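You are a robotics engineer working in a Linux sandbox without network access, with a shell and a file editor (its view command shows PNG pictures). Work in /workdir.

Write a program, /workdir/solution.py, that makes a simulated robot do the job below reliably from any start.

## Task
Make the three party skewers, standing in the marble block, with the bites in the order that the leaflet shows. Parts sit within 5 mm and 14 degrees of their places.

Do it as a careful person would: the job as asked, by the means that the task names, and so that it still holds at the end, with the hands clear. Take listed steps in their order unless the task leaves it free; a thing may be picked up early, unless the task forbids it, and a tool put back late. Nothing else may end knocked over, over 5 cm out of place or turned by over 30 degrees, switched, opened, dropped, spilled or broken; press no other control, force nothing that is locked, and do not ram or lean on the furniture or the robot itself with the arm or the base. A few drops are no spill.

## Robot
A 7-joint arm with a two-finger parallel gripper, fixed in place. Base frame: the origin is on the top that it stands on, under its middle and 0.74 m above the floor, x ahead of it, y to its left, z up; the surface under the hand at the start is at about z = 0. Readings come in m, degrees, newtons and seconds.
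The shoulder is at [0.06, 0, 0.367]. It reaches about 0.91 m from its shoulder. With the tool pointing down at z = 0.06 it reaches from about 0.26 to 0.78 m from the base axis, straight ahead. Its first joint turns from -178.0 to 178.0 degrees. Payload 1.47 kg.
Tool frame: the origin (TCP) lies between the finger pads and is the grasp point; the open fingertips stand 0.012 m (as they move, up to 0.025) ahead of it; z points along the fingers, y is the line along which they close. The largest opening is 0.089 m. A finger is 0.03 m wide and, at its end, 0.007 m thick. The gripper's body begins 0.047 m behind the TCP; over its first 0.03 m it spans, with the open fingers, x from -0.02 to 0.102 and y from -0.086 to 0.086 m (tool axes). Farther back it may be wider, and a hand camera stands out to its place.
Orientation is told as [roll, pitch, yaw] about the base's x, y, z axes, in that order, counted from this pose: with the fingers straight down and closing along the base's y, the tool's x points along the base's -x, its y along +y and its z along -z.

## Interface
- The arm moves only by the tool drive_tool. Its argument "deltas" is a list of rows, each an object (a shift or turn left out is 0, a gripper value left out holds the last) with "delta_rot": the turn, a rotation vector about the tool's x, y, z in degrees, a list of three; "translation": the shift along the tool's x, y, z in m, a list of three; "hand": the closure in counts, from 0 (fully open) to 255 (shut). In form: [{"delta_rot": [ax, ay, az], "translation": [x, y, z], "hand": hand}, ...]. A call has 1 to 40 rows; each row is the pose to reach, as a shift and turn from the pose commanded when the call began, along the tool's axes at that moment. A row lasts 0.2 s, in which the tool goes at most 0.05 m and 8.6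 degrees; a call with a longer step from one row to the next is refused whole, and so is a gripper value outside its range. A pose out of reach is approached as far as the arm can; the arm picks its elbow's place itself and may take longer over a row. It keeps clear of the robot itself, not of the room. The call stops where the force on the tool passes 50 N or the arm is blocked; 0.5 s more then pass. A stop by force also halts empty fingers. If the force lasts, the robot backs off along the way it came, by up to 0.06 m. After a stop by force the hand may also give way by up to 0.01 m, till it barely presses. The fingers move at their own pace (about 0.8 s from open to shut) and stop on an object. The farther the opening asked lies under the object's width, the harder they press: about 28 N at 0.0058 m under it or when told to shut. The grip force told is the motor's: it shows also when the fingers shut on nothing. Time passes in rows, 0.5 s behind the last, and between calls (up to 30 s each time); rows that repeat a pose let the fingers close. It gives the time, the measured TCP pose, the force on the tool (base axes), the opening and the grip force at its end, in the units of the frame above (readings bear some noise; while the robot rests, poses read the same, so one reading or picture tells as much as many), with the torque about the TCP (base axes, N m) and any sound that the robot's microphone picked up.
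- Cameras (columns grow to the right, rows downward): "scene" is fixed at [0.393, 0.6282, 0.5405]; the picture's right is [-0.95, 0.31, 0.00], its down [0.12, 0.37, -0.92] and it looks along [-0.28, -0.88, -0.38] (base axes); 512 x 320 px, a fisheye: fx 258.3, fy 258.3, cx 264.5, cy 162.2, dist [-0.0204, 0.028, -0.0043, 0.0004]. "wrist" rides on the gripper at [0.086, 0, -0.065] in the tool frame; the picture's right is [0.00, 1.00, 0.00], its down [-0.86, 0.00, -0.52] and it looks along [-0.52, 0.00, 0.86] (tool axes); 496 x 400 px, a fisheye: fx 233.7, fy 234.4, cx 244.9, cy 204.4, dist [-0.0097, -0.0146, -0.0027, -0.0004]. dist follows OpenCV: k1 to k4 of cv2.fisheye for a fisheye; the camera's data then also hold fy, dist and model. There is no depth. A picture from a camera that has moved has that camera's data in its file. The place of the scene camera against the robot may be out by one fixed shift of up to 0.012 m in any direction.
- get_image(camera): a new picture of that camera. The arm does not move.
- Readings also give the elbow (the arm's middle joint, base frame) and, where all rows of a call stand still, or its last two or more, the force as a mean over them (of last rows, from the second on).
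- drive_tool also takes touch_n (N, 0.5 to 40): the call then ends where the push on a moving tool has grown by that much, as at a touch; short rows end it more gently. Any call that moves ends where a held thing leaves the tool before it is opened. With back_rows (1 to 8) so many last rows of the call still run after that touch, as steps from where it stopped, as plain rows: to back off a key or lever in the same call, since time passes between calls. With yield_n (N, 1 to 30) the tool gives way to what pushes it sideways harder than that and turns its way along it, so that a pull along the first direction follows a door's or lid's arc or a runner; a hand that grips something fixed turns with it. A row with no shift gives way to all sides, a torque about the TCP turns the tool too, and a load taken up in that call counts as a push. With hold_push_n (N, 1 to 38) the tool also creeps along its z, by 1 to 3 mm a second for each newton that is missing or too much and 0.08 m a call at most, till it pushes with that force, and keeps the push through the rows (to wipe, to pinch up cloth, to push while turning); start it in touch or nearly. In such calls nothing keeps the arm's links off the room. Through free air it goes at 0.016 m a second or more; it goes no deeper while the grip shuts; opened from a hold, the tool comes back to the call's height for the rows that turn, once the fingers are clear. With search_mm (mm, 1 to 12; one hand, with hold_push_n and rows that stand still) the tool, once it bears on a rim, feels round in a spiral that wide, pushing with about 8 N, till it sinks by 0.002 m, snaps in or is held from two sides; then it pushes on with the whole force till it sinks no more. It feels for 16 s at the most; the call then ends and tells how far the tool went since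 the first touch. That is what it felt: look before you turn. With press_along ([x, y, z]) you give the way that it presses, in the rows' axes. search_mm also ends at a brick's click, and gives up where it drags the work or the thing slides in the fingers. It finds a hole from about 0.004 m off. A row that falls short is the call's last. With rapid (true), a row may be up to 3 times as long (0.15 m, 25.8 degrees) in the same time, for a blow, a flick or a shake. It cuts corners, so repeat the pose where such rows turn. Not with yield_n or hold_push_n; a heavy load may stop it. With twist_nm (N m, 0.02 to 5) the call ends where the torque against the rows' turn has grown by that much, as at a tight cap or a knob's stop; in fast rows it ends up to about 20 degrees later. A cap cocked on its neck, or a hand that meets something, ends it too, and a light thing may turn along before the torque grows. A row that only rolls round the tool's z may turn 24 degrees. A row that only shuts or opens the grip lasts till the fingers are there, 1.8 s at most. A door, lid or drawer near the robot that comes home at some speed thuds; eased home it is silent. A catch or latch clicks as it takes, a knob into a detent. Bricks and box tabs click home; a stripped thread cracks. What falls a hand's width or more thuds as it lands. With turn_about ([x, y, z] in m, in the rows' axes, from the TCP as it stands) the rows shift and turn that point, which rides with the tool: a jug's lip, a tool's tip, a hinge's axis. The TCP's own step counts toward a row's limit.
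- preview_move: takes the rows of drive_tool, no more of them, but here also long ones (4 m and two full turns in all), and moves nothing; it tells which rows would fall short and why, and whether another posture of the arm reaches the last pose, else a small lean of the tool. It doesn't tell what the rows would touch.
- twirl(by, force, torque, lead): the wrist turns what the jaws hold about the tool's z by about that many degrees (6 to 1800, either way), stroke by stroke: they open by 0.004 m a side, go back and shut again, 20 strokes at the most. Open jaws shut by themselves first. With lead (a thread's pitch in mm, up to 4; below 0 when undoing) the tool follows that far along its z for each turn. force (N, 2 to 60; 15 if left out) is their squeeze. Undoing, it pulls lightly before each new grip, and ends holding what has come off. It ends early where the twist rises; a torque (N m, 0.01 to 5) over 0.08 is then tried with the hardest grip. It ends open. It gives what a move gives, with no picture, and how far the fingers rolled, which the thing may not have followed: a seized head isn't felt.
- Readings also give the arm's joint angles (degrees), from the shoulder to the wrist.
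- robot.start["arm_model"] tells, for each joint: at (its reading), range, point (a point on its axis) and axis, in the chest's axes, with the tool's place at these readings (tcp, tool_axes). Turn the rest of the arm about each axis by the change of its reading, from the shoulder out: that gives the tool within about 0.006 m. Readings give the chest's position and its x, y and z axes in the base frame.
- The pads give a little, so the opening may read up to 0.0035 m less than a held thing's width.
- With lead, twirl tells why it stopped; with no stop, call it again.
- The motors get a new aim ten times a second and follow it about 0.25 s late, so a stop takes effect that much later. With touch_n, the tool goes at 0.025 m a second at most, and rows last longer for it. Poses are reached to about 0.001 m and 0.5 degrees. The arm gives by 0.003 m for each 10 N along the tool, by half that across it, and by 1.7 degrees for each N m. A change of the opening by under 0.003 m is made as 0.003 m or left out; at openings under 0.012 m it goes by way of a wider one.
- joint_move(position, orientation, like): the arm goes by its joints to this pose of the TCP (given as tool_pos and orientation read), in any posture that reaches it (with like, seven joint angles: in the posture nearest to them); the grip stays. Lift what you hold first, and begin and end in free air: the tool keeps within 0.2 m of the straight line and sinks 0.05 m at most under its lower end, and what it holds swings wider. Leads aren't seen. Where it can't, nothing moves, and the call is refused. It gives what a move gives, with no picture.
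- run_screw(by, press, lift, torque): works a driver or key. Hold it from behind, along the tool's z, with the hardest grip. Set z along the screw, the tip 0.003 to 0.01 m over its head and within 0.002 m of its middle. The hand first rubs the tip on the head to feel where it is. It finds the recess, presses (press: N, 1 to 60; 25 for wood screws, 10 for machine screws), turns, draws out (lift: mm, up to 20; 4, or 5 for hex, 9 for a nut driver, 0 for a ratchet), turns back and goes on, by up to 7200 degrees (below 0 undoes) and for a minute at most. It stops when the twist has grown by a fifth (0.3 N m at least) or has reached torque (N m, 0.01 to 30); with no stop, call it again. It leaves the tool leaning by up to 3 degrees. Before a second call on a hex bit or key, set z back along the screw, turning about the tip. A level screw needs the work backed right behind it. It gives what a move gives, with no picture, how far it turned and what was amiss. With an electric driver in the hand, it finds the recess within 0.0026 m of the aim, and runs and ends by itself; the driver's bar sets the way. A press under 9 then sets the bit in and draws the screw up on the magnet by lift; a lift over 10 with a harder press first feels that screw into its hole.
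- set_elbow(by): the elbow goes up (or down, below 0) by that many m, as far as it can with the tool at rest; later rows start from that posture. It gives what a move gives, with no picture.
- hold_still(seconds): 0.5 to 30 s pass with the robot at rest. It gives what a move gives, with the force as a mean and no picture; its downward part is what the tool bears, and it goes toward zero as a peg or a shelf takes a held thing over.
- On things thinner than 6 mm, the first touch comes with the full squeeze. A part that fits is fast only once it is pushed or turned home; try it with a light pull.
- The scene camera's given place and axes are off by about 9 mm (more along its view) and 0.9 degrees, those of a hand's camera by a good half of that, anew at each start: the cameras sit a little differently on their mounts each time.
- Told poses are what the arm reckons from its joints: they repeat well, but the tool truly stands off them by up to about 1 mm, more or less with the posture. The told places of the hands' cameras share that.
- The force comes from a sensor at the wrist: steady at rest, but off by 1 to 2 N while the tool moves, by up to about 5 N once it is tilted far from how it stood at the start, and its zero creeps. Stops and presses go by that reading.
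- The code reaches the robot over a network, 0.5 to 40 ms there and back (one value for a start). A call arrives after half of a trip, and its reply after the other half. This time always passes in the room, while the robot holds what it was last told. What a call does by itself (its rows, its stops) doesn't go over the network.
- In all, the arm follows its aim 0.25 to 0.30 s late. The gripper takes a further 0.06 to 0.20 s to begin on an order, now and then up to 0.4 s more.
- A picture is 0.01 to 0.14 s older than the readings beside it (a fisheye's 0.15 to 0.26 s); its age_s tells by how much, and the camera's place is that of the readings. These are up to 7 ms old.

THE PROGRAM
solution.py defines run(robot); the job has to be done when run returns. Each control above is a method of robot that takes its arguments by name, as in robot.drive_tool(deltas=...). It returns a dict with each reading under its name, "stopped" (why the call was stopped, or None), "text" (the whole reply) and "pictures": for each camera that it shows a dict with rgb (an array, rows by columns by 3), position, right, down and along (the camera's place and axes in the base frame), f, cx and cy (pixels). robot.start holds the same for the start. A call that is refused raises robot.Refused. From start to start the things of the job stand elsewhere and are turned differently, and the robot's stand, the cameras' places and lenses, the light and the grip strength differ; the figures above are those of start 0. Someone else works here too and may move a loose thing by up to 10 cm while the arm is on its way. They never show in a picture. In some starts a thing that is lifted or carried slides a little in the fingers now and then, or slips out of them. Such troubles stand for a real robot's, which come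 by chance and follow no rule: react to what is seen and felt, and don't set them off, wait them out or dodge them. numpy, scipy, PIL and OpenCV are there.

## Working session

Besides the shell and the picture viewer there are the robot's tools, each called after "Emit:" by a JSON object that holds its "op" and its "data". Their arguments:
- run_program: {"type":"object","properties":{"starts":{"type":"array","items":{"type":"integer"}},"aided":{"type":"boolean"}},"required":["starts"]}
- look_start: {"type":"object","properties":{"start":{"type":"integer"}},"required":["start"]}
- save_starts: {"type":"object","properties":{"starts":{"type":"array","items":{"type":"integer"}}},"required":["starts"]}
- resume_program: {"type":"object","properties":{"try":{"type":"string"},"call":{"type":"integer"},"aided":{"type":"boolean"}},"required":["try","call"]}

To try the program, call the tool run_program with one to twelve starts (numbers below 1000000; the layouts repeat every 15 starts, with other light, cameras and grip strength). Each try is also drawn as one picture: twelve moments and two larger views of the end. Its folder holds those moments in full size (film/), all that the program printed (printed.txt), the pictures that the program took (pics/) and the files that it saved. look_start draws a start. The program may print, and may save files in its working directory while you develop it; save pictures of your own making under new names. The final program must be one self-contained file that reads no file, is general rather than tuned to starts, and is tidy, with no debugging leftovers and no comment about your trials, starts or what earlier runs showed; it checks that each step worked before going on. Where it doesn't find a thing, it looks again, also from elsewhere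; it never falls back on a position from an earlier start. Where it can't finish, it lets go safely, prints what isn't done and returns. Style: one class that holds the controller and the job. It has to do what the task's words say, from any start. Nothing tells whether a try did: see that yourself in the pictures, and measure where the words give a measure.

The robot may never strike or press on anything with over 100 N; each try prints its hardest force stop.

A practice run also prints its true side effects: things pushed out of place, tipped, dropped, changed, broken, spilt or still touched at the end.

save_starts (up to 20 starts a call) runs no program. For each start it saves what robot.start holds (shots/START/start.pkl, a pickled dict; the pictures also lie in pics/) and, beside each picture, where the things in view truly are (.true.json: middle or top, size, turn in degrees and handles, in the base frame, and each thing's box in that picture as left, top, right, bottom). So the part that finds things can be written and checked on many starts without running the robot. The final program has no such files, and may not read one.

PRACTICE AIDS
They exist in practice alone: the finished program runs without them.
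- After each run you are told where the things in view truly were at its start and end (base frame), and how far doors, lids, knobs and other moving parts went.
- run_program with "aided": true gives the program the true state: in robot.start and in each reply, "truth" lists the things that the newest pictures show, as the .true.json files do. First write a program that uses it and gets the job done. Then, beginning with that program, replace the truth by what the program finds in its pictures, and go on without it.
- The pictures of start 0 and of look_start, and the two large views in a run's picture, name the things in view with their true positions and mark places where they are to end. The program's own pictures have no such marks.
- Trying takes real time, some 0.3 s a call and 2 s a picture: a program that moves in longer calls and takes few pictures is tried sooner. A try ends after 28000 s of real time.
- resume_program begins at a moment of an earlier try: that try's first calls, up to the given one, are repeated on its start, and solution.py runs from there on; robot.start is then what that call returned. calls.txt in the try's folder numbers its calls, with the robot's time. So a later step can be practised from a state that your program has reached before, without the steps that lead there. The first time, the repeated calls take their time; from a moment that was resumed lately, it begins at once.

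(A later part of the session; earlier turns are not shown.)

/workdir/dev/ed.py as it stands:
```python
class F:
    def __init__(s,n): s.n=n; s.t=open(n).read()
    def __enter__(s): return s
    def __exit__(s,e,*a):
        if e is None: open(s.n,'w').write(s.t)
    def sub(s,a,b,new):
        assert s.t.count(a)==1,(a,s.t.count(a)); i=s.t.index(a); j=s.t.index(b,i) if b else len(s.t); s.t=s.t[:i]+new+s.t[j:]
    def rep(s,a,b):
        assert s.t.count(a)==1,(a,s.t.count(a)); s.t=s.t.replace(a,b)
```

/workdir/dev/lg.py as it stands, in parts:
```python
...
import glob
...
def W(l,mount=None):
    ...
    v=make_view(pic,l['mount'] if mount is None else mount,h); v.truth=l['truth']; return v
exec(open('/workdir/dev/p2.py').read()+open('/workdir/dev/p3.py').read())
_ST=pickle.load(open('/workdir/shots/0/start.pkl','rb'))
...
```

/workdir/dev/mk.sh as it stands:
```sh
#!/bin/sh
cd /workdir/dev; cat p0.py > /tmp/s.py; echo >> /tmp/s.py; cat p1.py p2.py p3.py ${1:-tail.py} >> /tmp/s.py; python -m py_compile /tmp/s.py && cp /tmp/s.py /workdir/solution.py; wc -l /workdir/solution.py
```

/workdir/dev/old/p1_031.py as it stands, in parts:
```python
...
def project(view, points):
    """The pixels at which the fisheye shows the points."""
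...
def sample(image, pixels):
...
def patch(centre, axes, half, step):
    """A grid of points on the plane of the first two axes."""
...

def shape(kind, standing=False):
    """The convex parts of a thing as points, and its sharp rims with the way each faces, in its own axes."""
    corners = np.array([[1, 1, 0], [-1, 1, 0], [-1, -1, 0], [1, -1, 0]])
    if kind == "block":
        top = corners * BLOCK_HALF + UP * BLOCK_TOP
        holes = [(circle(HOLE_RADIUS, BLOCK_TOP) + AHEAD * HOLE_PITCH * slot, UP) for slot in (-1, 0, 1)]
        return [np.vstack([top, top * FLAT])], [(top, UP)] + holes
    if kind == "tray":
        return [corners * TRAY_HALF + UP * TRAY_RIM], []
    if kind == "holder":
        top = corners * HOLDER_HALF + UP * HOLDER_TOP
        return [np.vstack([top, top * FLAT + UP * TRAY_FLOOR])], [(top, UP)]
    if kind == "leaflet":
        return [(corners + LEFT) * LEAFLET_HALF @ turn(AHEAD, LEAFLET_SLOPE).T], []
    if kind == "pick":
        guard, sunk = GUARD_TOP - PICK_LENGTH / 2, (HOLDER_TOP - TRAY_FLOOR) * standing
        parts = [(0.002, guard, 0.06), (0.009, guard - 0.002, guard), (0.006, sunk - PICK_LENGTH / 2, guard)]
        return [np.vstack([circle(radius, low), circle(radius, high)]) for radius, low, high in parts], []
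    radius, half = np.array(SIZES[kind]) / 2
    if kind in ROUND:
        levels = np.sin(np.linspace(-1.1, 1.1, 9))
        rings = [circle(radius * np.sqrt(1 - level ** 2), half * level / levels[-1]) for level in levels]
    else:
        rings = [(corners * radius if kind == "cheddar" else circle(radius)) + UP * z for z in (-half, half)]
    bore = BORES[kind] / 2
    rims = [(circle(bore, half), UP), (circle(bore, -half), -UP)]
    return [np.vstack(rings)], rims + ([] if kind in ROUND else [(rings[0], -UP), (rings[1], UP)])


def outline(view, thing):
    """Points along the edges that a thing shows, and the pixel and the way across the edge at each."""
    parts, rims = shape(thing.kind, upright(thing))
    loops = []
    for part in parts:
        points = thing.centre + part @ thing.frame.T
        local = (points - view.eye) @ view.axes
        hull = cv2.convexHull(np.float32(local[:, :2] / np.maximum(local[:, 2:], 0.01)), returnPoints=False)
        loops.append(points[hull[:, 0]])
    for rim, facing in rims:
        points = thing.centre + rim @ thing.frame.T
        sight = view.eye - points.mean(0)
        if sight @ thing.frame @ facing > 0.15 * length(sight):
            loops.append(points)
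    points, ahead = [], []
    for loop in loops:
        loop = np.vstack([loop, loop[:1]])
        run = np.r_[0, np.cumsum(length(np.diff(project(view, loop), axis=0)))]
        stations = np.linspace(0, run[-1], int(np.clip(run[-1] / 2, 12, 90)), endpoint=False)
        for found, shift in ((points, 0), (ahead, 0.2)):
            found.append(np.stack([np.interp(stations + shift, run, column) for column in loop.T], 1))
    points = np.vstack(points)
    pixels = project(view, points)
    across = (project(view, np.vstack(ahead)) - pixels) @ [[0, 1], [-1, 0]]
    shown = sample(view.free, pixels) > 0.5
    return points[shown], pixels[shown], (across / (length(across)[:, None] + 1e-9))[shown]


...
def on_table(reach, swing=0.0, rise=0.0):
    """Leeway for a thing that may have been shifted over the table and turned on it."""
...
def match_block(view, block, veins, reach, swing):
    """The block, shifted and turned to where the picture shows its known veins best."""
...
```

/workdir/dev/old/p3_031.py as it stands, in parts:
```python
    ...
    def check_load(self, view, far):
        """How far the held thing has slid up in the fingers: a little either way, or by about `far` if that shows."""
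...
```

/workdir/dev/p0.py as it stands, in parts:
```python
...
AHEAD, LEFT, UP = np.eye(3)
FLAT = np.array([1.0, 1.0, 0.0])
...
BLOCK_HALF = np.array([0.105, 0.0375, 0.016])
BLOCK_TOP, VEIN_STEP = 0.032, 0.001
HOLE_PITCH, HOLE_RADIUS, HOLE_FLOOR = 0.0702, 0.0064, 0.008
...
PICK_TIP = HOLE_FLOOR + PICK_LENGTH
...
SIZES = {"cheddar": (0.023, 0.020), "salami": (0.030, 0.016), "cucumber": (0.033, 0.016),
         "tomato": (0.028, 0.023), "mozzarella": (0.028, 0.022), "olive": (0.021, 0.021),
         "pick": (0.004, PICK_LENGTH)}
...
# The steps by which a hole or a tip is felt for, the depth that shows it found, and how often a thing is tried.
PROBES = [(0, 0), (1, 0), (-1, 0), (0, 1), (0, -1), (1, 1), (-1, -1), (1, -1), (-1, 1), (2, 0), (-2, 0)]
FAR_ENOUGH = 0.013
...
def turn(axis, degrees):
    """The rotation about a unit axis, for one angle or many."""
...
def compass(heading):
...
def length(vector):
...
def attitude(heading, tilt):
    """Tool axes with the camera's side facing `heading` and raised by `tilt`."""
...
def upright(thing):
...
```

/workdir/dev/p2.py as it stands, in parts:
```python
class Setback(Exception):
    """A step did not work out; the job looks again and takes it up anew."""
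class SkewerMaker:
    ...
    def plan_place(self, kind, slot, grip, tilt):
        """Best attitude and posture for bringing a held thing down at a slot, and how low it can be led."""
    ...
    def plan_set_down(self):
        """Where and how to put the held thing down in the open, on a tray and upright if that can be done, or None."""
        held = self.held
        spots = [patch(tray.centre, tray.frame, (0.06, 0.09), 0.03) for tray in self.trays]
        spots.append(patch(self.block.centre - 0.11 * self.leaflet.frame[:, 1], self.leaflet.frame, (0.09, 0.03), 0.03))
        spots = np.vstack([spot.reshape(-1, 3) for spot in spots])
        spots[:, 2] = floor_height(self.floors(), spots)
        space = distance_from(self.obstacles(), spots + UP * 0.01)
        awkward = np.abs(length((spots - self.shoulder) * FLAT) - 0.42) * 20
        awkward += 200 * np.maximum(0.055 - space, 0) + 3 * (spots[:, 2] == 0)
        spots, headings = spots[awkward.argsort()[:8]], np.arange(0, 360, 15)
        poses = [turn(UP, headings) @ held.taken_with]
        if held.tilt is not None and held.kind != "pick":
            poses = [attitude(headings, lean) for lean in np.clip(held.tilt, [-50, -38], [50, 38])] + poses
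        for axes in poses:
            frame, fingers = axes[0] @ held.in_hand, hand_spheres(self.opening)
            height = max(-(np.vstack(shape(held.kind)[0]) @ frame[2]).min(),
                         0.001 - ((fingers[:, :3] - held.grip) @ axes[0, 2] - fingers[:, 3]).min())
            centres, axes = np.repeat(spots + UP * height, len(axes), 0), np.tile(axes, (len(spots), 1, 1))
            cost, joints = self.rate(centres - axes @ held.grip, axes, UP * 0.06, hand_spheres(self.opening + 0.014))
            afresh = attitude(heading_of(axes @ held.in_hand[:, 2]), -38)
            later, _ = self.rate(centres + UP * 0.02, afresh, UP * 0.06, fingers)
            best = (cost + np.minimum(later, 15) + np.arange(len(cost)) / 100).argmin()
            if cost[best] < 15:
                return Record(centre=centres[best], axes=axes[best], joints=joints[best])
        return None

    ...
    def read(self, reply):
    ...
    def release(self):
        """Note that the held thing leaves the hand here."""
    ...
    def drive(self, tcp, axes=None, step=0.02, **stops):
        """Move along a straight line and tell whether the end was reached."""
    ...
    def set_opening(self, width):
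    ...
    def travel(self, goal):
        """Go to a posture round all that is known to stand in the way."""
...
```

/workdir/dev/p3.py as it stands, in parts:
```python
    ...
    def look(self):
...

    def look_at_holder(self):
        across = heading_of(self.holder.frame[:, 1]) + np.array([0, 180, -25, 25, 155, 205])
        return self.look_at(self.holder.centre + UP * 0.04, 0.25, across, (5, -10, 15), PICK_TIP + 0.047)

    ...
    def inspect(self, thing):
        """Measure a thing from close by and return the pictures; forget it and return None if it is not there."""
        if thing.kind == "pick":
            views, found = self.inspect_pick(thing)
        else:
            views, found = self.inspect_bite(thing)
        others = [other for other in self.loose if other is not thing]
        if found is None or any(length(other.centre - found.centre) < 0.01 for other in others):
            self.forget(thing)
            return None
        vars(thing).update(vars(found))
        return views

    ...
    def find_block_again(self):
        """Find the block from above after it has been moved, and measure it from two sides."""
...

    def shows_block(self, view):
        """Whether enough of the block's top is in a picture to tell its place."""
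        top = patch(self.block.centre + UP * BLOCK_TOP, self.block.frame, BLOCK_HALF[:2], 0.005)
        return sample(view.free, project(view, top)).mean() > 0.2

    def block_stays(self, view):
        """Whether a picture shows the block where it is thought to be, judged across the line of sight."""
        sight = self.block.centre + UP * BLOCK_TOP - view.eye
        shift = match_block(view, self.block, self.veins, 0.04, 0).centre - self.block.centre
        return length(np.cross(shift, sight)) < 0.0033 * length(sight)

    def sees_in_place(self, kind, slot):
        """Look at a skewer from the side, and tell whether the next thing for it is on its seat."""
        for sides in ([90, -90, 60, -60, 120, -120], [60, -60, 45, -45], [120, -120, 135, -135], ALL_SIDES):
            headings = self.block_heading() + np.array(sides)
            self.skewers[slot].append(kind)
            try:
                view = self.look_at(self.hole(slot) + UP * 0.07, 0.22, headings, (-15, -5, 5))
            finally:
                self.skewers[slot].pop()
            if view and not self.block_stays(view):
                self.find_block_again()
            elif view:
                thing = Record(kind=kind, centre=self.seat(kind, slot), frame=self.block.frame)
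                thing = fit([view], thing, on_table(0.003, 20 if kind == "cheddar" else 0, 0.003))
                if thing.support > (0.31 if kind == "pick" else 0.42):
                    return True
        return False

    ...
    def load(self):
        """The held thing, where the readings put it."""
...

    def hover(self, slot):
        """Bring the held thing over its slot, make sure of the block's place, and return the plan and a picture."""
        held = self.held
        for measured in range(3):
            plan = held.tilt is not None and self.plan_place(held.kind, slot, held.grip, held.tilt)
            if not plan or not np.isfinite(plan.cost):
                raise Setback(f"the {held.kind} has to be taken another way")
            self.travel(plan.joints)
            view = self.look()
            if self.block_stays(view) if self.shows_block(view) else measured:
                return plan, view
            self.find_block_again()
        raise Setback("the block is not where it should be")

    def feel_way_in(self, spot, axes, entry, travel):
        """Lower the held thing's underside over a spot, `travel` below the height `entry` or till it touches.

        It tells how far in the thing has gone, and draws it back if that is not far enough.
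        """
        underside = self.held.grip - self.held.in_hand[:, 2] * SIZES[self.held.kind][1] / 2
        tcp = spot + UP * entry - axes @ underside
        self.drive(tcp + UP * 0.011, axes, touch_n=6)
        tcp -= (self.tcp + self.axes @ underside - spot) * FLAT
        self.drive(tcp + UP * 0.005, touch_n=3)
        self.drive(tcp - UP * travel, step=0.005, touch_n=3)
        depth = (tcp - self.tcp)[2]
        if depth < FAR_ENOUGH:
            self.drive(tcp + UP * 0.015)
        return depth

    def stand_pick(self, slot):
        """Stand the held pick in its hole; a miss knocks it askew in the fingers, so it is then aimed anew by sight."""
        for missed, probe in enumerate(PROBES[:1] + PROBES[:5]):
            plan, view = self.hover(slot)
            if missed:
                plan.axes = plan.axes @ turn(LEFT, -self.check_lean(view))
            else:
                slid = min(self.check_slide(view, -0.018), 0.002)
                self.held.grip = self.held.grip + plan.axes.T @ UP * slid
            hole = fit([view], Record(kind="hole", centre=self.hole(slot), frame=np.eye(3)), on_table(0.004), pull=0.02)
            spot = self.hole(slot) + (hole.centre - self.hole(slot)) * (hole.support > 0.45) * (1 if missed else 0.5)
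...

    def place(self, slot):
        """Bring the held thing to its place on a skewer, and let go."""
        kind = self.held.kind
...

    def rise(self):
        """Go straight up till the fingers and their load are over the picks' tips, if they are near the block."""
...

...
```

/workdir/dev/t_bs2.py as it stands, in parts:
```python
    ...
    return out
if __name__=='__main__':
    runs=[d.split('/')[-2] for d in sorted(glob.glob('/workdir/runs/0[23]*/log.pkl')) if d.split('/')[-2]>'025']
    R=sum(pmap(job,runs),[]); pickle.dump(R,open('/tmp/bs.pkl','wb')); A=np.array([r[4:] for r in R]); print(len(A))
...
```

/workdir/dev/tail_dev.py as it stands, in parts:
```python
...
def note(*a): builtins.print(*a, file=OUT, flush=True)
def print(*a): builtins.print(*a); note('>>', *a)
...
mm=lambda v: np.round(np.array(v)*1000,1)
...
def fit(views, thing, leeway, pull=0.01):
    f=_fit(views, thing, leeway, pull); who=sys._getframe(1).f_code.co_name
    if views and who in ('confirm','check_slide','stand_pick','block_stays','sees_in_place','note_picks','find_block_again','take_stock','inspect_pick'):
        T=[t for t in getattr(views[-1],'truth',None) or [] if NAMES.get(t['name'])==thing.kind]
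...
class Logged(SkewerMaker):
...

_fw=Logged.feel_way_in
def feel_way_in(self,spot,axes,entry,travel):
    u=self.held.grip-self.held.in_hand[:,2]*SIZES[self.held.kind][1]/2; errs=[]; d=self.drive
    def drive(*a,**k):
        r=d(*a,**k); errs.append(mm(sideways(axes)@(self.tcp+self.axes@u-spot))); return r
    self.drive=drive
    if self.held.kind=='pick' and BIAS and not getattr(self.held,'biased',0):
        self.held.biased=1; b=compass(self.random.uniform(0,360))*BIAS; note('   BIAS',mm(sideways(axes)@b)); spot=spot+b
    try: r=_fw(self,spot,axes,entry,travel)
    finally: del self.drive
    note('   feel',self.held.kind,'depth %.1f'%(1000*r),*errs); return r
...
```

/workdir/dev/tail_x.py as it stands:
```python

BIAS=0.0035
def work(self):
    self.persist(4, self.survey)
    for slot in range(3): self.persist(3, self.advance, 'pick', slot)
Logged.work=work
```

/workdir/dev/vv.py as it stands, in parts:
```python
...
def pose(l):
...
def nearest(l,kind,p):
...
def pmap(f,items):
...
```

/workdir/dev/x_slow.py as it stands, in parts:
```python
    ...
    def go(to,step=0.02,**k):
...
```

```bash
cd /workdir/dev; cp p3.py old/p3_039.py; cp old/p0_031.py p0.py; cp old/p2_031.py p2.py; cp old/p3_031.py p3.py; cat > /tmp/e.py <<'E'
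import sys; sys.path.insert(0,'/workdir/dev')
from ed import F
with F('p3.py') as f:
    f.sub('''    def block_stays(self, view):''','''    def sees_in_place(''','''    def shows_block(self, view):
        """Whether enough of the block's top is in a picture to tell its place."""
        top = patch(self.block.centre + UP * BLOCK_TOP, self.block.frame, BLOCK_HALF[:2], 0.005)
        return sample(view.free, project(view, top)).mean() > 0.2

    def block_stays(self, view):
        """Whether a picture shows the block where it is thought to be, judged across the line of sight."""
        sight = self.block.centre + UP * BLOCK_TOP - view.eye
        shift = match_block(view, self.block, self.veins, 0.04, 0).centre - self.block.centre
        return length(np.cross(shift, sight)) < 0.0033 * length(sight)

''')
    f.sub('''    def place(self, slot):''','''    def rise(self):''','''    def hover(self, slot):
        """Bring the held thing over its slot, make sure of the block's place, and return the plan and a picture."""
        held = self.held
        for just_measured in (False, True, True):
            plan = held.tilt is not None and self.plan_place(held.kind, slot, held.grip, held.tilt)
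            if not plan or not np.isfinite(plan.cost):
                raise Setback(f"the {held.kind} has to be taken another way")
            self.travel(plan.joints)
            view = self.look()
            if self.block_stays(view) if self.shows_block(view) else just_measured:
                return plan, view
            self.find_block_again()
        raise Setback("the block is not where it should be")

    def feel_way_in(self, over, entry, low, spacing, pace):
        """Go down at spots round `over` till one lets the load pass the height `entry`, and tell how far it went in."""
        ways = np.array([np.cross(self.aim_axes[:, 1], UP), self.aim_axes[:, 1]]) * spacing
        for probe in PROBES:
            spot = over + probe @ ways
            self.drive(spot + UP * (entry + 0.008), touch_n=6)
            self.drive(spot + UP * low, step=pace, touch_n=3)
            depth = entry - (self.tcp - over)[2]
            if depth > 0.013:
                return depth
            self.drive(spot + UP * (entry + 0.008))
        raise Setback(f"the {self.held.kind} does not go in")

    def place(self, slot):
        """Stand the held pick in its hole or thread the held bite, and let go."""
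        held, kind = self.held, self.held.kind
        plan, view = self.hover(slot)
        slid = min(self.check_load(view, -0.018 if kind == "pick" else 0), 0.002)
        held.grip = held.grip + plan.axes.T @ UP * slid
        over, half = self.hole(slot) - plan.axes @ held.grip, SIZES[kind][1] / 2
        if kind == "pick":
            hole = fit([view], Record(kind="hole", centre=self.hole(slot), frame=np.eye(3)), on_table(0.004), pull=0.02)
            over += (hole.centre - self.hole(slot)) / 2 * (hole.support > 0.45)
            depth = self.feel_way_in(over, BLOCK_TOP + half, plan.low + min(slid, 0) - 0.005, 0.002, 0.002)
        else:
            depth = self.feel_way_in(over, PICK_TIP + half, plan.low, 0.0026, 0.005)
        view = self.look()
        pushed_back = kind != "pick" and self.check_load(view, 0.018) > max(depth - 0.013, 0.008)
        if pushed_back or self.shows_block(view) and not self.block_stays(view):
            raise Setback(f"the {kind} is not seen to be in")
        self.release()
        self.set_opening(0.024 if kind == "pick" else SIZES[kind][0] + 0.012)
        self.rise()

''')
with F('p2.py') as f:
    f.rep('''        poses = [turn(UP, headings) @ held.taken_with]
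''','''        poses = [turn(UP, headings) @ held.taken_with] + [attitude(headings, lean) for lean in (0, 30)]
''')
with F('tail_dev.py') as f:
    f.rep("'check_slide','stand_pick',","'check_load','place',")
    f.sub("_fw=Logged.feel_way_in",None,'''_fw=Logged.feel_way_in
def feel_way_in(self,over,*a):
    if self.held.kind=='pick' and BIAS:
        b=compass(self.random.uniform(0,360))*BIAS; note('   BIAS',mm(np.array([np.cross(self.axes[:,1],UP),self.axes[:,1]])@b)); over=over+b
    n=self.robot.calls; r=None
    try: r=_fw(self,over,*a); return r
    finally: note('   feel',self.held and self.held.kind,'depth',r and mm(r),'probes',(self.robot.calls-n+1)//3)
Logged.feel_way_in=feel_way_in
BIAS=0
''')
E
python /tmp/e.py
cat > t_mod.py <<'E'
from lg import *
src=open('old/p1_031.py').read(); ns=dict(globals()); exec(src[src.index('def shape('):src.index('def outline(')],ns); old=ns['shape']; new=outline.__globals__['shape']
def job(run):
    L=load(run); out=[]
    for i,l in enumerate(L):
        if not l['truth']: continue
        if l['tag']=='look_at_holder' or l['tag']=='take' : things=[t for t in l['loose'] if t.kind=='pick']
        elif l['tag']=='sees_in_place' and ['pick'] in l['skewers'] and max(map(len,l['skewers']))==1:
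            b=l['block']; s=max(k for k in range(3) if l['skewers'][k]); things=[Record(kind='pick',centre=b.centre+b.frame[:,0]*HOLE_PITCH*(s-1)+UP*0.078,frame=b.frame)]
        elif l['tag']=='inspect_pick': things=[t for t in l['loose'] if t.kind=='pick' and not upright(t)]
        else: continue
        if not things: continue
        v=W(l); p,_=pose(l); t=min(things,key=lambda t:length(t.centre-p)); tr=nearest(l,'pick',t.centre)
        if tr is None or length(tr['centre']-t.centre)>0.006 or (l['tag']=='take' and length((t.centre-p)*FLAT)>0.07): continue
        row=[l['tag'],upright(t)]
        for m in (old,new):
            outline.__globals__['shape']=m; f=fit([v],t,on_table(0.003)); row+=[f.support,1000*length((f.centre-tr['centre'])*FLAT)]
        out.append(row)
    return out
if __name__=='__main__':
    runs=[d.split('/')[-2] for d in sorted(glob.glob('/workdir/runs/0[23]*/log.pkl')) if d.split('/')[-2]>'024']
    R=sum(pmap(job,runs),[])
    for key in sorted({tuple(r[:2]) for r in R}):
        A=np.array([r[2:] for r in R if tuple(r[:2])==key]); print(key,len(A),'med',np.median(A,0).round(2),'p2',np.percentile(A,2,axis=0).round(2),'p95',np.percentile(A,95,axis=0).round(2))
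E
python t_mod.py
```

```text
('inspect_pick', np.False_) 512 med [0.52 1.48 0.52 1.6 ] p2 [0.36 0.26 0.36 0.28] p95 [0.62 4.02 0.63 4.16]
('look_at_holder', np.True_) 196 med [0.53 0.87 0.53 0.92] p2 [0.38 0.15 0.39 0.15] p95 [0.63 1.89 0.63 1.92]
('sees_in_place', np.True_) 109 med [0.48 1.21 0.49 0.98] p2 [0.39 0.17 0.4  0.25] p95 [0.54 2.56 0.55 1.85]
('take', np.False_) 63 med [0.45 1.6  0.45 1.48] p2 [0.19 0.28 0.2  0.21] p95 [0.54 3.34 0.57 3.41]
('take', np.True_) 246 med [0.53 0.86 0.53 0.95] p2 [0.36 0.16 0.36 0.16] p95 [0.6  1.78 0.6  1.89]
```

```bash
cd /workdir/dev; sed -i 's/BIAS=0.0035/BIAS=0.003/; s/self.persist(3, self.advance/self.persist(6, self.advance/' tail_x.py; cat tail_dev.py tail_x.py > /tmp/tx.py; ./mk.sh /tmp/tx.py
```

```text
1689 /workdir/solution.py
```

Emit:
{"op": "run_program", "data": {"starts": [314,6319,212,215,203,211,208,201], "aided": true}}

```text
start 314: the program ran to its end; ended at 184 s after 139 calls; force stops 0; side effects: none; picture: runs/041_start314/film.png
truly, at the start (base frame, m): marble block middle [0.46, -0.087, 0.016], turned -59.0 degrees; party pick middle [0.323, 0.221, 0.074], turned -48.0 degrees; cucumber chunk middle [0.238, 0.062, 0.012], turned -48.0 degrees; mozzarella pearl middle [0.629, -0.293, 0.015], turned -52.0 degrees; pierced tomato middle [0.67, -0.345, 0.016], turned -52.0 degrees; queen olive middle [0.589, -0.241, 0.015], turned -52.0 degrees; party pick middle [0.364, 0.176, 0.074], turned -48.0 degrees; salami chunk middle [0.283, 0.013, 0.012], turned -48.0 degrees; cheddar cube middle [0.194, 0.11, 0.014], turned -48.0 degrees; cucumber chunk middle [0.345, 0.07, 0.012], turned -48.0 degrees; pierced tomato middle [0.66, -0.186, 0.016], turned -52.0 degrees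; party pick middle [0.404, 0.132, 0.074], turned -48.0 degrees; cheddar cube middle [0.301, 0.119, 0.014], turned -48.0 degrees; salami chunk middle [0.256, 0.168, 0.012], turned -48.0 degrees; mozzarella pearl middle [0.741, -0.29, 0.015], turned -52.0 degrees; queen olive middle [0.701, -0.238, 0.015], turned -52.0 degrees
truly, at the end (base frame, m): marble block middle [0.46, -0.087, 0.016], turned -59.0 degrees; party pick middle [0.496, -0.147, 0.078], turned -78.0 degrees; cucumber chunk middle [0.238, 0.062, 0.012], turned -48.0 degrees; mozzarella pearl middle [0.629, -0.293, 0.015], turned -52.0 degrees; pierced tomato middle [0.67, -0.345, 0.016], turned -52.0 degrees; queen olive middle [0.589, -0.241, 0.015], turned -52.0 degrees; party pick middle [0.46, -0.087, 0.078], turned -115.0 degrees; salami chunk middle [0.283, 0.013, 0.012], turned -48.0 degrees; cheddar cube middle [0.194, 0.11, 0.014], turned -48.0 degrees; cucumber chunk middle [0.346, 0.07, 0.012], turned -48.0 degrees; pierced tomato middle [0.66, -0.186, 0.016], turned -52.0 degrees; party pick middle [0.424, -0.027, 0.078], turned -114.0 degrees; cheddar cube middle [0.301, 0.119, 0.014], turned -48.0 degrees; salami chunk middle [0.257, 0.168, 0.012], turned -48.0 degrees; mozzarella pearl middle [0.741, -0.29, 0.015], turned -52.0 degrees; queen olive middle [0.701, -0.238, 0.015], turned -52.0 degrees

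start 6319: the program ran to its end; ended at 735 s after 478 calls; force stops 0; side effects: none; picture: runs/041_start6319/film.png
truly, at the start (base frame, m): marble block middle [0.452, -0.052, 0.016], turned -73.0 degrees; party pick middle [0.296, 0.246, 0.074], turned -40.0 degrees; cucumber chunk middle [0.232, 0.077, 0.012], turned -40.0 degrees; mozzarella pearl middle [0.606, -0.273, 0.015], turned -40.0 degrees; pierced tomato middle [0.656, -0.316, 0.016], turned -40.0 degrees; queen olive middle [0.555, -0.231, 0.015], turned -40.0 degrees; party pick middle [0.342, 0.207, 0.074], turned -40.0 degrees; salami chunk middle [0.283, 0.035, 0.012], turned -40.0 degrees; cheddar cube middle [0.182, 0.12, 0.014], turned -40.0 degrees; cucumber chunk middle [0.337, 0.1, 0.012], turned -40.0 degrees; pierced tomato middle [0.614, -0.162, 0.016], turned -40.0 degrees; party pick middle [0.388, 0.169, 0.074], turned -40.0 degrees; cheddar cube middle [0.287, 0.142, 0.014], turned -40.0 degrees; salami chunk middle [0.236, 0.185, 0.012], turned -40.0 degrees; mozzarella pearl middle [0.714, -0.247, 0.015], turned -40.0 degrees; queen olive middle [0.664, -0.205, 0.015], turned -40.0 degrees
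truly, at the end (base frame, m): marble block middle [0.452, -0.052, 0.016], turned -73.0 degrees; party pick middle [0.472, -0.118, 0.078], turned -164.0 degrees; cucumber chunk middle [0.232, 0.077, 0.012], turned -40.0 degrees; mozzarella pearl middle [0.606, -0.273, 0.015], turned -40.0 degrees; pierced tomato middle [0.656, -0.316, 0.016], turned -40.0 degrees; queen olive middle [0.555, -0.231, 0.015], turned -40.0 degrees; party pick middle [0.452, -0.052, 0.078], turned 100.0 degrees; salami chunk middle [0.282, 0.035, 0.012], turned -40.0 degrees; cheddar cube middle [0.182, 0.12, 0.014], turned -40.0 degrees; cucumber chunk middle [0.337, 0.1, 0.012], turned -40.0 degrees; pierced tomato middle [0.614, -0.162, 0.016], turned -40.0 degrees; party pick middle [0.431, 0.015, 0.078], turned -120.0 degrees; cheddar cube middle [0.287, 0.142, 0.014], turned -40.0 degrees; salami chunk middle [0.236, 0.185, 0.012], turned -40.0 degrees; mozzarella pearl middle [0.714, -0.247, 0.015], turned -40.0 degrees; queen olive middle [0.664, -0.205, 0.015], turned -40.0 degrees
Setback: the pick does not go in
Setback: the pick does not go in
Setback: the pick does not go in
Setback: the pick has to be taken another way

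start 212: the program ran to its end; ended at 304 s after 207 calls; force stops 0; side effects: none; picture: runs/041_start212/film.png
truly, at the start (base frame, m): marble block middle [0.415, -0.055, 0.016], turned -35.0 degrees; party pick middle [0.308, 0.259, 0.074], turned -45.0 degrees; cucumber chunk middle [0.231, 0.096, 0.012], turned -45.0 degrees; mozzarella pearl middle [0.598, -0.26, 0.015], turned -41.0 degrees; pierced tomato middle [0.648, -0.304, 0.016], turned -41.0 degrees; queen olive middle [0.549, -0.216, 0.015], turned -41.0 degrees; party pick middle [0.351, 0.216, 0.074], turned -45.0 degrees; salami chunk middle [0.277, 0.049, 0.012], turned -45.0 degrees; cheddar cube middle [0.184, 0.143, 0.014], turned -45.0 degrees; cucumber chunk middle [0.337, 0.11, 0.012], turned -45.0 degrees; pierced tomato middle [0.609, -0.149, 0.016], turned -41.0 degrees; party pick middle [0.393, 0.174, 0.074], turned -45.0 degrees; cheddar cube middle [0.291, 0.156, 0.014], turned -45.0 degrees; salami chunk middle [0.244, 0.203, 0.012], turned -45.0 degrees; mozzarella pearl middle [0.707, -0.236, 0.015], turned -41.0 degrees; queen olive middle [0.658, -0.192, 0.015], turned -41.0 degrees
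truly, at the end (base frame, m): marble block middle [0.415, -0.055, 0.016], turned -35.0 degrees; party pick middle [0.473, -0.096, 0.078], turned -53.0 degrees; cucumber chunk middle [0.231, 0.096, 0.012], turned -45.0 degrees; mozzarella pearl middle [0.598, -0.26, 0.015], turned -41.0 degrees; pierced tomato middle [0.648, -0.304, 0.016], turned -41.0 degrees; queen olive middle [0.549, -0.216, 0.015], turned -41.0 degrees; party pick middle [0.415, -0.056, 0.078], turned -17.0 degrees; salami chunk middle [0.277, 0.049, 0.012], turned -45.0 degrees; cheddar cube middle [0.184, 0.143, 0.014], turned -45.0 degrees; cucumber chunk middle [0.337, 0.109, 0.012], turned -45.0 degrees; pierced tomato middle [0.609, -0.149, 0.016], turned -41.0 degrees; party pick middle [0.358, -0.015, 0.078], turned -92.0 degrees; cheddar cube middle [0.291, 0.156, 0.014], turned -45.0 degrees; salami chunk middle [0.244, 0.203, 0.012], turned -45.0 degrees; mozzarella pearl middle [0.707, -0.236, 0.015], turned -41.0 degrees; queen olive middle [0.658, -0.192, 0.015], turned -41.0 degrees
Setback: the pick does not go in

start 215: the program ran to its end; ended at 329 s after 227 calls; force stops 0; side effects: none; picture: runs/041_start215/film.png
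truly, at the start (base frame, m): marble block middle [0.471, -0.07, 0.016], turned -44.0 degrees; party pick middle [0.317, 0.216, 0.074], turned -41.0 degrees; cucumber chunk middle [0.249, 0.049, 0.012], turned -41.0 degrees; mozzarella pearl middle [0.636, -0.289, 0.015], turned -42.0 degrees; pierced tomato middle [0.685, -0.333, 0.016], turned -42.0 degrees; queen olive middle [0.587, -0.245, 0.015], turned -42.0 degrees; party pick middle [0.362, 0.177, 0.074], turned -41.0 degrees; salami chunk middle [0.298, 0.006, 0.012], turned -41.0 degrees; cheddar cube middle [0.2, 0.093, 0.014], turned -41.0 degrees; cucumber chunk middle [0.355, 0.069, 0.012], turned -41.0 degrees; pierced tomato middle [0.648, -0.178, 0.016], turned -42.0 degrees; party pick middle [0.407, 0.137, 0.074], turned -41.0 degrees; cheddar cube middle [0.305, 0.113, 0.014], turned -41.0 degrees; salami chunk middle [0.256, 0.157, 0.012], turned -41.0 degrees; mozzarella pearl middle [0.746, -0.266, 0.015], turned -42.0 degrees; queen olive middle [0.697, -0.222, 0.015], turned -42.0 degrees
truly, at the end (base frame, m): marble block middle [0.471, -0.07, 0.016], turned -44.0 degrees; party pick middle [0.521, -0.118, 0.078], turned 12.0 degrees; cucumber chunk middle [0.249, 0.049, 0.012], turned -41.0 degrees; mozzarella pearl middle [0.636, -0.289, 0.015], turned -42.0 degrees; pierced tomato middle [0.685, -0.333, 0.016], turned -42.0 degrees; queen olive middle [0.587, -0.245, 0.015], turned -42.0 degrees; party pick middle [0.471, -0.07, 0.078], turned -115.0 degrees; salami chunk middle [0.298, 0.005, 0.012], turned -41.0 degrees; cheddar cube middle [0.199, 0.092, 0.014], turned -41.0 degrees; cucumber chunk middle [0.354, 0.069, 0.012], turned -41.0 degrees; pierced tomato middle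 [0.648, -0.178, 0.016], turned -42.0 degrees; party pick middle [0.42, -0.021, 0.078], turned -98.0 degrees; cheddar cube middle [0.305, 0.113, 0.014], turned -41.0 degrees; salami chunk middle [0.255, 0.156, 0.012], turned -41.0 degrees; mozzarella pearl middle [0.746, -0.266, 0.015], turned -42.0 degrees; queen olive middle [0.697, -0.222, 0.015], turned -42.0 degrees
Setback: the pick does not go in

start 203: the program ran to its end; ended at 193 s after 138 calls; force stops 0; side effects: none; picture: runs/041_start203/film.png
truly, at the start (base frame, m): marble block middle [0.286, 0.146, 0.016], turned -114.0 degrees; party pick middle [0.362, 0.495, 0.074], turned -84.0 degrees; cucumber chunk middle [0.2, 0.416, 0.012], turned -84.0 degrees; mozzarella pearl middle [0.241, -0.127, 0.015], turned -85.0 degrees; pierced tomato middle [0.247, -0.193, 0.016], turned -85.0 degrees; queen olive middle [0.235, -0.061, 0.015], turned -85.0 degrees; party pick middle [0.368, 0.435, 0.074], turned -84.0 degrees; salami chunk middle [0.207, 0.351, 0.012], turned -84.0 degrees; cheddar cube middle [0.192, 0.482, 0.014], turned -84.0 degrees; cucumber chunk middle [0.291, 0.36, 0.012], turned -84.0 degrees; pierced tomato middle [0.325, -0.053, 0.016], turned -85.0 degrees; party pick middle [0.375, 0.376, 0.074], turned -84.0 degrees; cheddar cube middle [0.284, 0.426, 0.014], turned -84.0 degrees; salami chunk middle [0.277, 0.492, 0.012], turned -84.0 degrees; mozzarella pearl middle [0.336, -0.185, 0.015], turned -85.0 degrees; queen olive middle [0.331, -0.119, 0.015], turned -85.0 degrees
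truly, at the end (base frame, m): marble block middle [0.286, 0.146, 0.016], turned -114.0 degrees; party pick middle [0.257, 0.082, 0.078], turned -60.0 degrees; cucumber chunk middle [0.2, 0.416, 0.012], turned -84.0 degrees; mozzarella pearl middle [0.241, -0.127, 0.015], turned -85.0 degrees; pierced tomato middle [0.247, -0.193, 0.016], turned -85.0 degrees; queen olive middle [0.235, -0.061, 0.015], turned -85.0 degrees; party pick middle [0.285, 0.146, 0.078], turned -62.0 degrees; salami chunk middle [0.207, 0.351, 0.012], turned -84.0 degrees; cheddar cube middle [0.192, 0.482, 0.014], turned -84.0 degrees; cucumber chunk middle [0.291, 0.36, 0.012], turned -84.0 degrees; pierced tomato middle [0.325, -0.053, 0.016], turned -85.0 degrees; party pick middle [0.314, 0.21, 0.078], turned 119.0 degrees; cheddar cube middle [0.284, 0.426, 0.014], turned -84.0 degrees; salami chunk middle [0.277, 0.492, 0.012], turned -84.0 degrees; mozzarella pearl middle [0.336, -0.185, 0.015], turned -85.0 degrees; queen olive middle [0.331, -0.119, 0.015], turned -85.0 degrees

start 211: the program ran to its end; ended at 341 s after 226 calls; force stops 0; side effects: none; picture: runs/041_start211/film.png
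truly, at the start (base frame, m): marble block middle [0.276, -0.136, 0.016], turned -106.0 degrees; party pick middle [0.369, 0.192, 0.074], turned -85.0 degrees; cucumber chunk middle [0.204, 0.119, 0.012], turned -85.0 degrees; mozzarella pearl middle [0.237, -0.424, 0.015], turned -93.0 degrees; pierced tomato middle [0.234, -0.49, 0.016], turned -93.0 degrees; queen olive middle [0.241, -0.358, 0.015], turned -93.0 degrees; party pick middle [0.374, 0.132, 0.074], turned -85.0 degrees; salami chunk middle [0.21, 0.053, 0.012], turned -85.0 degrees; cheddar cube middle [0.199, 0.184, 0.014], turned -85.0 degrees; cucumber chunk middle [0.294, 0.06, 0.012], turned -85.0 degrees; pierced tomato middle [0.331, -0.363, 0.016], turned -93.0 degrees; party pick middle [0.378, 0.072, 0.074], turned -85.0 degrees; cheddar cube middle [0.289, 0.125, 0.014], turned -85.0 degrees; salami chunk middle [0.284, 0.191, 0.012], turned -85.0 degrees; mozzarella pearl middle [0.323, -0.495, 0.015], turned -93.0 degrees; queen olive middle [0.327, -0.429, 0.015], turned -93.0 degrees
truly, at the end (base frame, m): marble block middle [0.276, -0.136, 0.016], turned -106.0 degrees; party pick middle [0.257, -0.203, 0.078], turned -160.0 degrees; cucumber chunk middle [0.204, 0.119, 0.012], turned -85.0 degrees; mozzarella pearl middle [0.237, -0.424, 0.015], turned -93.0 degrees; pierced tomato middle [0.234, -0.49, 0.016], turned -93.0 degrees; queen olive middle [0.241, -0.358, 0.015], turned -93.0 degrees; party pick middle [0.276, -0.136, 0.078], turned 118.0 degrees; salami chunk middle [0.21, 0.053, 0.012], turned -85.0 degrees; cheddar cube middle [0.199, 0.184, 0.014], turned -85.0 degrees; cucumber chunk middle [0.294, 0.06, 0.012], turned -85.0 degrees; pierced tomato middle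 [0.331, -0.363, 0.016], turned -93.0 degrees; party pick middle [0.295, -0.068, 0.078], turned -130.0 degrees; cheddar cube middle [0.289, 0.125, 0.014], turned -85.0 degrees; salami chunk middle [0.284, 0.191, 0.012], turned -85.0 degrees; queen olive middle [0.327, -0.429, 0.015], turned -93.0 degrees; bite tray middle [0.282, -0.427, 0.006], turned -93.0 degrees
Setback: the pick does not go in

start 208: the program ran to its end; ended at 204 s after 147 calls; force stops 0; side effects: none; picture: runs/041_start208/film.png
truly, at the start (base frame, m): marble block middle [0.251, 0.359, 0.016], turned -87.0 degrees; party pick middle [0.374, 0.683, 0.074], turned -88.0 degrees; cucumber chunk middle [0.207, 0.617, 0.012], turned -88.0 degrees; mozzarella pearl middle [0.241, 0.082, 0.015], turned -81.0 degrees; pierced tomato middle [0.251, 0.017, 0.016], turned -81.0 degrees; queen olive middle [0.23, 0.147, 0.015], turned -81.0 degrees; party pick middle [0.377, 0.623, 0.074], turned -88.0 degrees; salami chunk middle [0.21, 0.551, 0.012], turned -88.0 degrees; cheddar cube middle [0.204, 0.683, 0.014], turned -88.0 degrees; cucumber chunk middle [0.295, 0.554, 0.012], turned -88.0 degrees; pierced tomato middle [0.319, 0.162, 0.016], turned -81.0 degrees; party pick middle [0.379, 0.564, 0.074], turned -88.0 degrees; cheddar cube middle [0.292, 0.62, 0.014], turned -88.0 degrees; salami chunk middle [0.289, 0.686, 0.012], turned -88.0 degrees; mozzarella pearl middle [0.34, 0.031, 0.015], turned -81.0 degrees; queen olive middle [0.329, 0.096, 0.015], turned -81.0 degrees
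truly, at the end (base frame, m): marble block middle [0.251, 0.359, 0.016], turned -87.0 degrees; party pick middle [0.254, 0.29, 0.078], turned 17.0 degrees; cucumber chunk middle [0.207, 0.617, 0.012], turned -88.0 degrees; mozzarella pearl middle [0.241, 0.082, 0.015], turned -81.0 degrees; pierced tomato middle [0.251, 0.017, 0.016], turned -81.0 degrees; queen olive middle [0.23, 0.147, 0.015], turned -81.0 degrees; party pick middle [0.25, 0.359, 0.078], turned -30.0 degrees; salami chunk middle [0.21, 0.551, 0.012], turned -88.0 degrees; cheddar cube middle [0.204, 0.683, 0.014], turned -88.0 degrees; cucumber chunk middle [0.295, 0.554, 0.012], turned -88.0 degrees; pierced tomato middle [0.319, 0.162, 0.016], turned -81.0 degrees; party pick middle [0.247, 0.429, 0.078], turned -32.0 degrees; cheddar cube middle [0.292, 0.62, 0.014], turned -88.0 degrees; salami chunk middle [0.289, 0.686, 0.012], turned -88.0 degrees; mozzarella pearl middle [0.34, 0.031, 0.015], turned -81.0 degrees; queen olive middle [0.329, 0.096, 0.015], turned -81.0 degrees

start 201: the program ran to its end; ended at 310 s after 216 calls; force stops 0; side effects: none; picture: runs/041_start201/film.png
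truly, at the start (base frame, m): marble block middle [0.456, 0.28, 0.016], turned -7.0 degrees; party pick middle [0.142, 0.394, 0.074], turned 2.0 degrees; cucumber chunk middle [0.206, 0.225, 0.012], turned 2.0 degrees; mozzarella pearl middle [0.701, 0.24, 0.015], turned -3.0 degrees; pierced tomato middle [0.767, 0.237, 0.016], turned -3.0 degrees; queen olive middle [0.635, 0.244, 0.015], turned -3.0 degrees; party pick middle [0.201, 0.395, 0.074], turned 2.0 degrees; salami chunk middle [0.272, 0.227, 0.012], turned 2.0 degrees; cheddar cube middle [0.14, 0.224, 0.014], turned 2.0 degrees; cucumber chunk middle [0.27, 0.312, 0.012], turned 2.0 degrees; pierced tomato middle [0.64, 0.334, 0.016], turned -3.0 degrees; party pick middle [0.261, 0.397, 0.074], turned 2.0 degrees; cheddar cube middle [0.204, 0.31, 0.014], turned 2.0 degrees; salami chunk middle [0.138, 0.309, 0.012], turned 2.0 degrees; mozzarella pearl middle [0.772, 0.327, 0.015], turned -3.0 degrees; queen olive middle [0.706, 0.33, 0.015], turned -3.0 degrees
truly, at the end (base frame, m): marble block middle [0.456, 0.28, 0.016], turned -7.0 degrees; party pick middle [0.526, 0.272, 0.078], turned -96.0 degrees; cucumber chunk middle [0.206, 0.225, 0.012], turned 2.0 degrees; mozzarella pearl middle [0.701, 0.24, 0.015], turned -3.0 degrees; pierced tomato middle [0.767, 0.237, 0.016], turned -3.0 degrees; queen olive middle [0.635, 0.244, 0.015], turned -3.0 degrees; party pick middle [0.456, 0.28, 0.078], turned 11.0 degrees; salami chunk middle [0.272, 0.227, 0.012], turned 2.0 degrees; cheddar cube middle [0.14, 0.223, 0.014], turned 2.0 degrees; cucumber chunk middle [0.27, 0.312, 0.012], turned 2.0 degrees; pierced tomato middle [0.64, 0.334, 0.016], turned -3.0 degrees; party pick middle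 [0.386, 0.288, 0.078], turned -61.0 degrees; cheddar cube middle [0.204, 0.31, 0.014], turned 2.0 degrees; salami chunk middle [0.138, 0.308, 0.012], turned 2.0 degrees; mozzarella pearl middle [0.772, 0.327, 0.015], turned -3.0 degrees; queen olive middle [0.706, 0.33, 0.015], turned -3.0 degrees
Setback: the pick does not go in
```

```bash
cd /workdir/runs; for s in 314 6319 215 211 203 212 208 201; do echo == $s; grep -E "BIAS|feel|fit place|plan " 041_start$s/out.txt | sed 's/array//g; s/  */ /g; s/plan pick \[[^]]*\] (/\nT/; s/, .lean.*//; s/fit place hole 1//; s/feel pick//' | tr '\n' ' ' | sed 's/ T/\nT/g' | cut -c1-150; echo; done; grep -A14 -m1 "BIAS" 041_start215/out.txt | cut -c1-200 | head -0; grep -B14 -m1 "depth None" 041_start215/out.txt | sed 's/stopped in row//; s/the force on the tool changed by a*//' | cut -c1-170
```

```text
== 314
 
T0   sup 0.80 shift [-2.6 -0.7 0. ]  BIAS [1.3 2.7]   depth 25.8 probes 5  
T0   sup 0.83 shift [-1.1 -0. 0. ]  BIAS [ 2.4 -1.8]   depth 25.2 probes 3  
T0   sup 0.86 shift [0.1 1.5 0. ]  BIAS [-2. 2.2]   depth 22.8 probes 2 

== 6319
 
T0   sup 0.88 shift [ 0.1 -0.3 0. ]  BIAS [-0.7 -2.9]   depth None probes 11  
T0   sup 0.89 shift [-0.1 -0.4 0. ]  BIAS [0.6 2.9]   depth None probes 11  
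T55   sup 0.00 shift [0. 0. 0.]  BIAS [-2. 2.2]   depth 22.9 probes 5  
T0   sup 0.89 shift [ 0. -0.1 0. ]  BIAS [1.5 2.6]   depth None probes 11  
TNone  
T46   sup 0.00 shift [0. 0. 0.]  BIAS [-2.7 1.3]   depth 22.2 probes 1  
T0   sup 0.74 shift [-0.9 -0.9 0. ]  BIAS [ 0.5 -3. ]   depth 21.1 probes 4 

== 215
 
T0   sup 0.82 shift [ 0.3 -0.3 0. ]  BIAS [2. 2.2]   depth 23.0 probes 3  
T0   sup 0.87 shift [ 0. -0.5 0. ]  BIAS [ 1.8 -2.4]   depth 26.1 probes 4  
T0   sup 0.87 shift [-0.8 0.4 0. ]  BIAS [ 1.3 -2.7]   depth None probes 11  
T0   sup 0.87 shift [-0.7 0.2 0. ]  BIAS [ 2.8 -1. ]   depth 24.5 probes 3 

== 211
 
T10   sup 0.74 shift [-0.8 0. 0. ]  BIAS [1.8 2.4]   depth 24.9 probes 5  
T10   sup 0.76 shift [ 0. -0.3 0. ]  BIAS [-0.5 3. ]   depth None probes 11  
T10   sup 0.78 shift [-0.4 -0.3 0. ]  BIAS [-2.8 -1. ]   depth 23.7 probes 2  
T10   sup 0.83 shift [0.3 0. 0. ]  BIAS [2.2 2.1]   depth 19.6 probes 3 

== 203
 
T0   sup 0.69 shift [-0.8 0.3 0. ]  BIAS [3. 0.5]   depth 25.9 probes 3  
T10   sup 0.74 shift [-0.3 -0.3 0. ]  BIAS [ 1.3 -2.7]   depth 23.0 probes 4  
T20   sup 0.60 shift [-0.3 -0.1 0. ]  BIAS [-2.2 2.1]   depth 22.8 probes 2 

== 212
 
T0   sup 0.81 shift [ 0.3 -0.6 0. ]  BIAS [-2.3 -1.9]   depth 24.8 probes 2  
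T0   sup 0.85 shift [0.2 0.1 0. ]  BIAS [-1.4 2.6]   depth None probes 11  
T0   sup 0.85 shift [0.1 0.2 0. ]  BIAS [-0.7 -2.9]   depth 23.5 probes 1  
T0   sup 0.85 shift [0.1 0.3 0. ]  BIAS [-0.9 -2.9]   depth 18.8 probes 1 

== 208
 
T0   sup 0.76 shift [1.2 0.1 0. ]  BIAS [ 0. -3.]   depth 26.1 probes 4  
T0   sup 0.80 shift [0.8 0.5 0. ]  BIAS [-3. 0.5]   depth 25.3 probes 2  
T10   sup 0.85 shift [-0.9 0.1 0. ]  BIAS [-1.7 2.5]   depth 22.8 probes 8 

== 201
 
T0   sup 0.79 shift [-0.1 -0.6 0. ]  BIAS [2.9 0.6]   depth 27.0 probes 3  
T0   sup 0.85 shift [0.4 0.1 0. ]  BIAS [-0. 3.]   depth None probes 11  
T0   sup 0.86 shift [0. 0.1 0. ]  BIAS [-2. -2.2]   depth 25.1 probes 2  
T0   sup 0.86 shift [-0.2 -0. 0. ]  BIAS [-2.1 -2.1]   depth 21.9 probes 1 

  look 27 hover call 123 t 170.5 J [-15.  12.   0. 126.   0.  43. -61.]
    fit place hole 1 sup 0.87 shift [-0.8  0.4  0. ]
   BIAS [ 1.3 -2.7]
   !! 125 175.3  7:  [-0.2, 0.1, -133.5] [0.05, 0.01, 0.0] [] [0.5184, -0.1179, 0.159] [-0.2, 0.1, 0.4] 0.004 25.6
   !! 128 179.1  7:  [-0.2, 0.1, -133.5] [0.05, 0.06, 0.0] [] [0.5171, -0.119, 0.1591] [0.1, 0.1, 0.4] 0.0037 25.3
   !! 131 182.7  6:  [-0.2, 0.1, -133.5] [-0.01, 0.02, 0.0] [] [0.5198, -0.1162, 0.1588] [0.0, 0.3, 0.3] 0.0037 25.3
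   !! 134 186.5  7:  [-0.2, 0.1, -133.5] [0.0, 0.03, -0.01] [] [0.5202, -0.1194, 0.1587] [0.0, 0.4, 0.5] 0.0037 25.1
   !! 137 190.2  7:  [-0.2, 0.1, -133.5] [0.03, 0.05, 0.0] [] [0.5166, -0.1167, 0.1588] [0.1, 0.1, 0.5] 0.0037 25.6
   !! 140 193.9  7:  [-0.2, 0.1, -133.5] [-0.02, 0.0, -0.01] [] [0.5186, -0.1209, 0.1587] [-0.1, 0.6, 0.8] 0.0037 25.4
   !! 143 197.7  7:  [-0.2, 0.1, -133.5] [0.02, 0.05, -0.01] [] [0.518, -0.1154, 0.1586] [0.1, 0.3, 0.3] 0.0037 25.8
   !! 146 201.3  7:  [-0.2, 0.1, -133.5] [0.04, 0.01, 0.0] [] [0.5157, -0.1183, 0.1585] [0.0, 0.0, 0.6] 0.0037 25.1
   !! 149 205.2  7:  [-0.2, 0.1, -133.5] [0.02, 0.01, -0.01] [] [0.5213, -0.1178, 0.1581] [-0.1, 0.3, 0.5] 0.0037 25.3
   !! 152 209.0  7:  [-0.2, 0.1, -133.5] [0.02, 0.04, 0.0] [] [0.5155, -0.121, 0.1584] [0.1, 0.0, 0.4] 0.0037 25.1
   !! 155 213.0  7:  [-0.2, 0.1, -133.5] [0.01, 0.06, 0.0] [] [0.5213, -0.1152, 0.1584] [0.1, 0.3, 0.6] 0.0037 25.8
   feel pick depth None probes 11
```

```bash
cd /workdir/dev; python - <<'E'
from ed import F
with F('p0.py') as f:
    f.rep('PROBES = [(0, 0), (1, 0), (-1, 0), (0, 1), (0, -1), (1, 1), (-1, -1), (1, -1), (-1, 1), (2, 0), (-2, 0)]','PROBES = [(0, 0), (0, 1), (0, -1), (1, 0), (-1, 0), (2, 0), (-2, 0), (1, 1), (-1, -1), (1, -1), (-1, 1)]')
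E
cat tail_dev.py tail_x.py > /tmp/tx.py; ./mk.sh /tmp/tx.py
```

```text
1689 /workdir/solution.py
```

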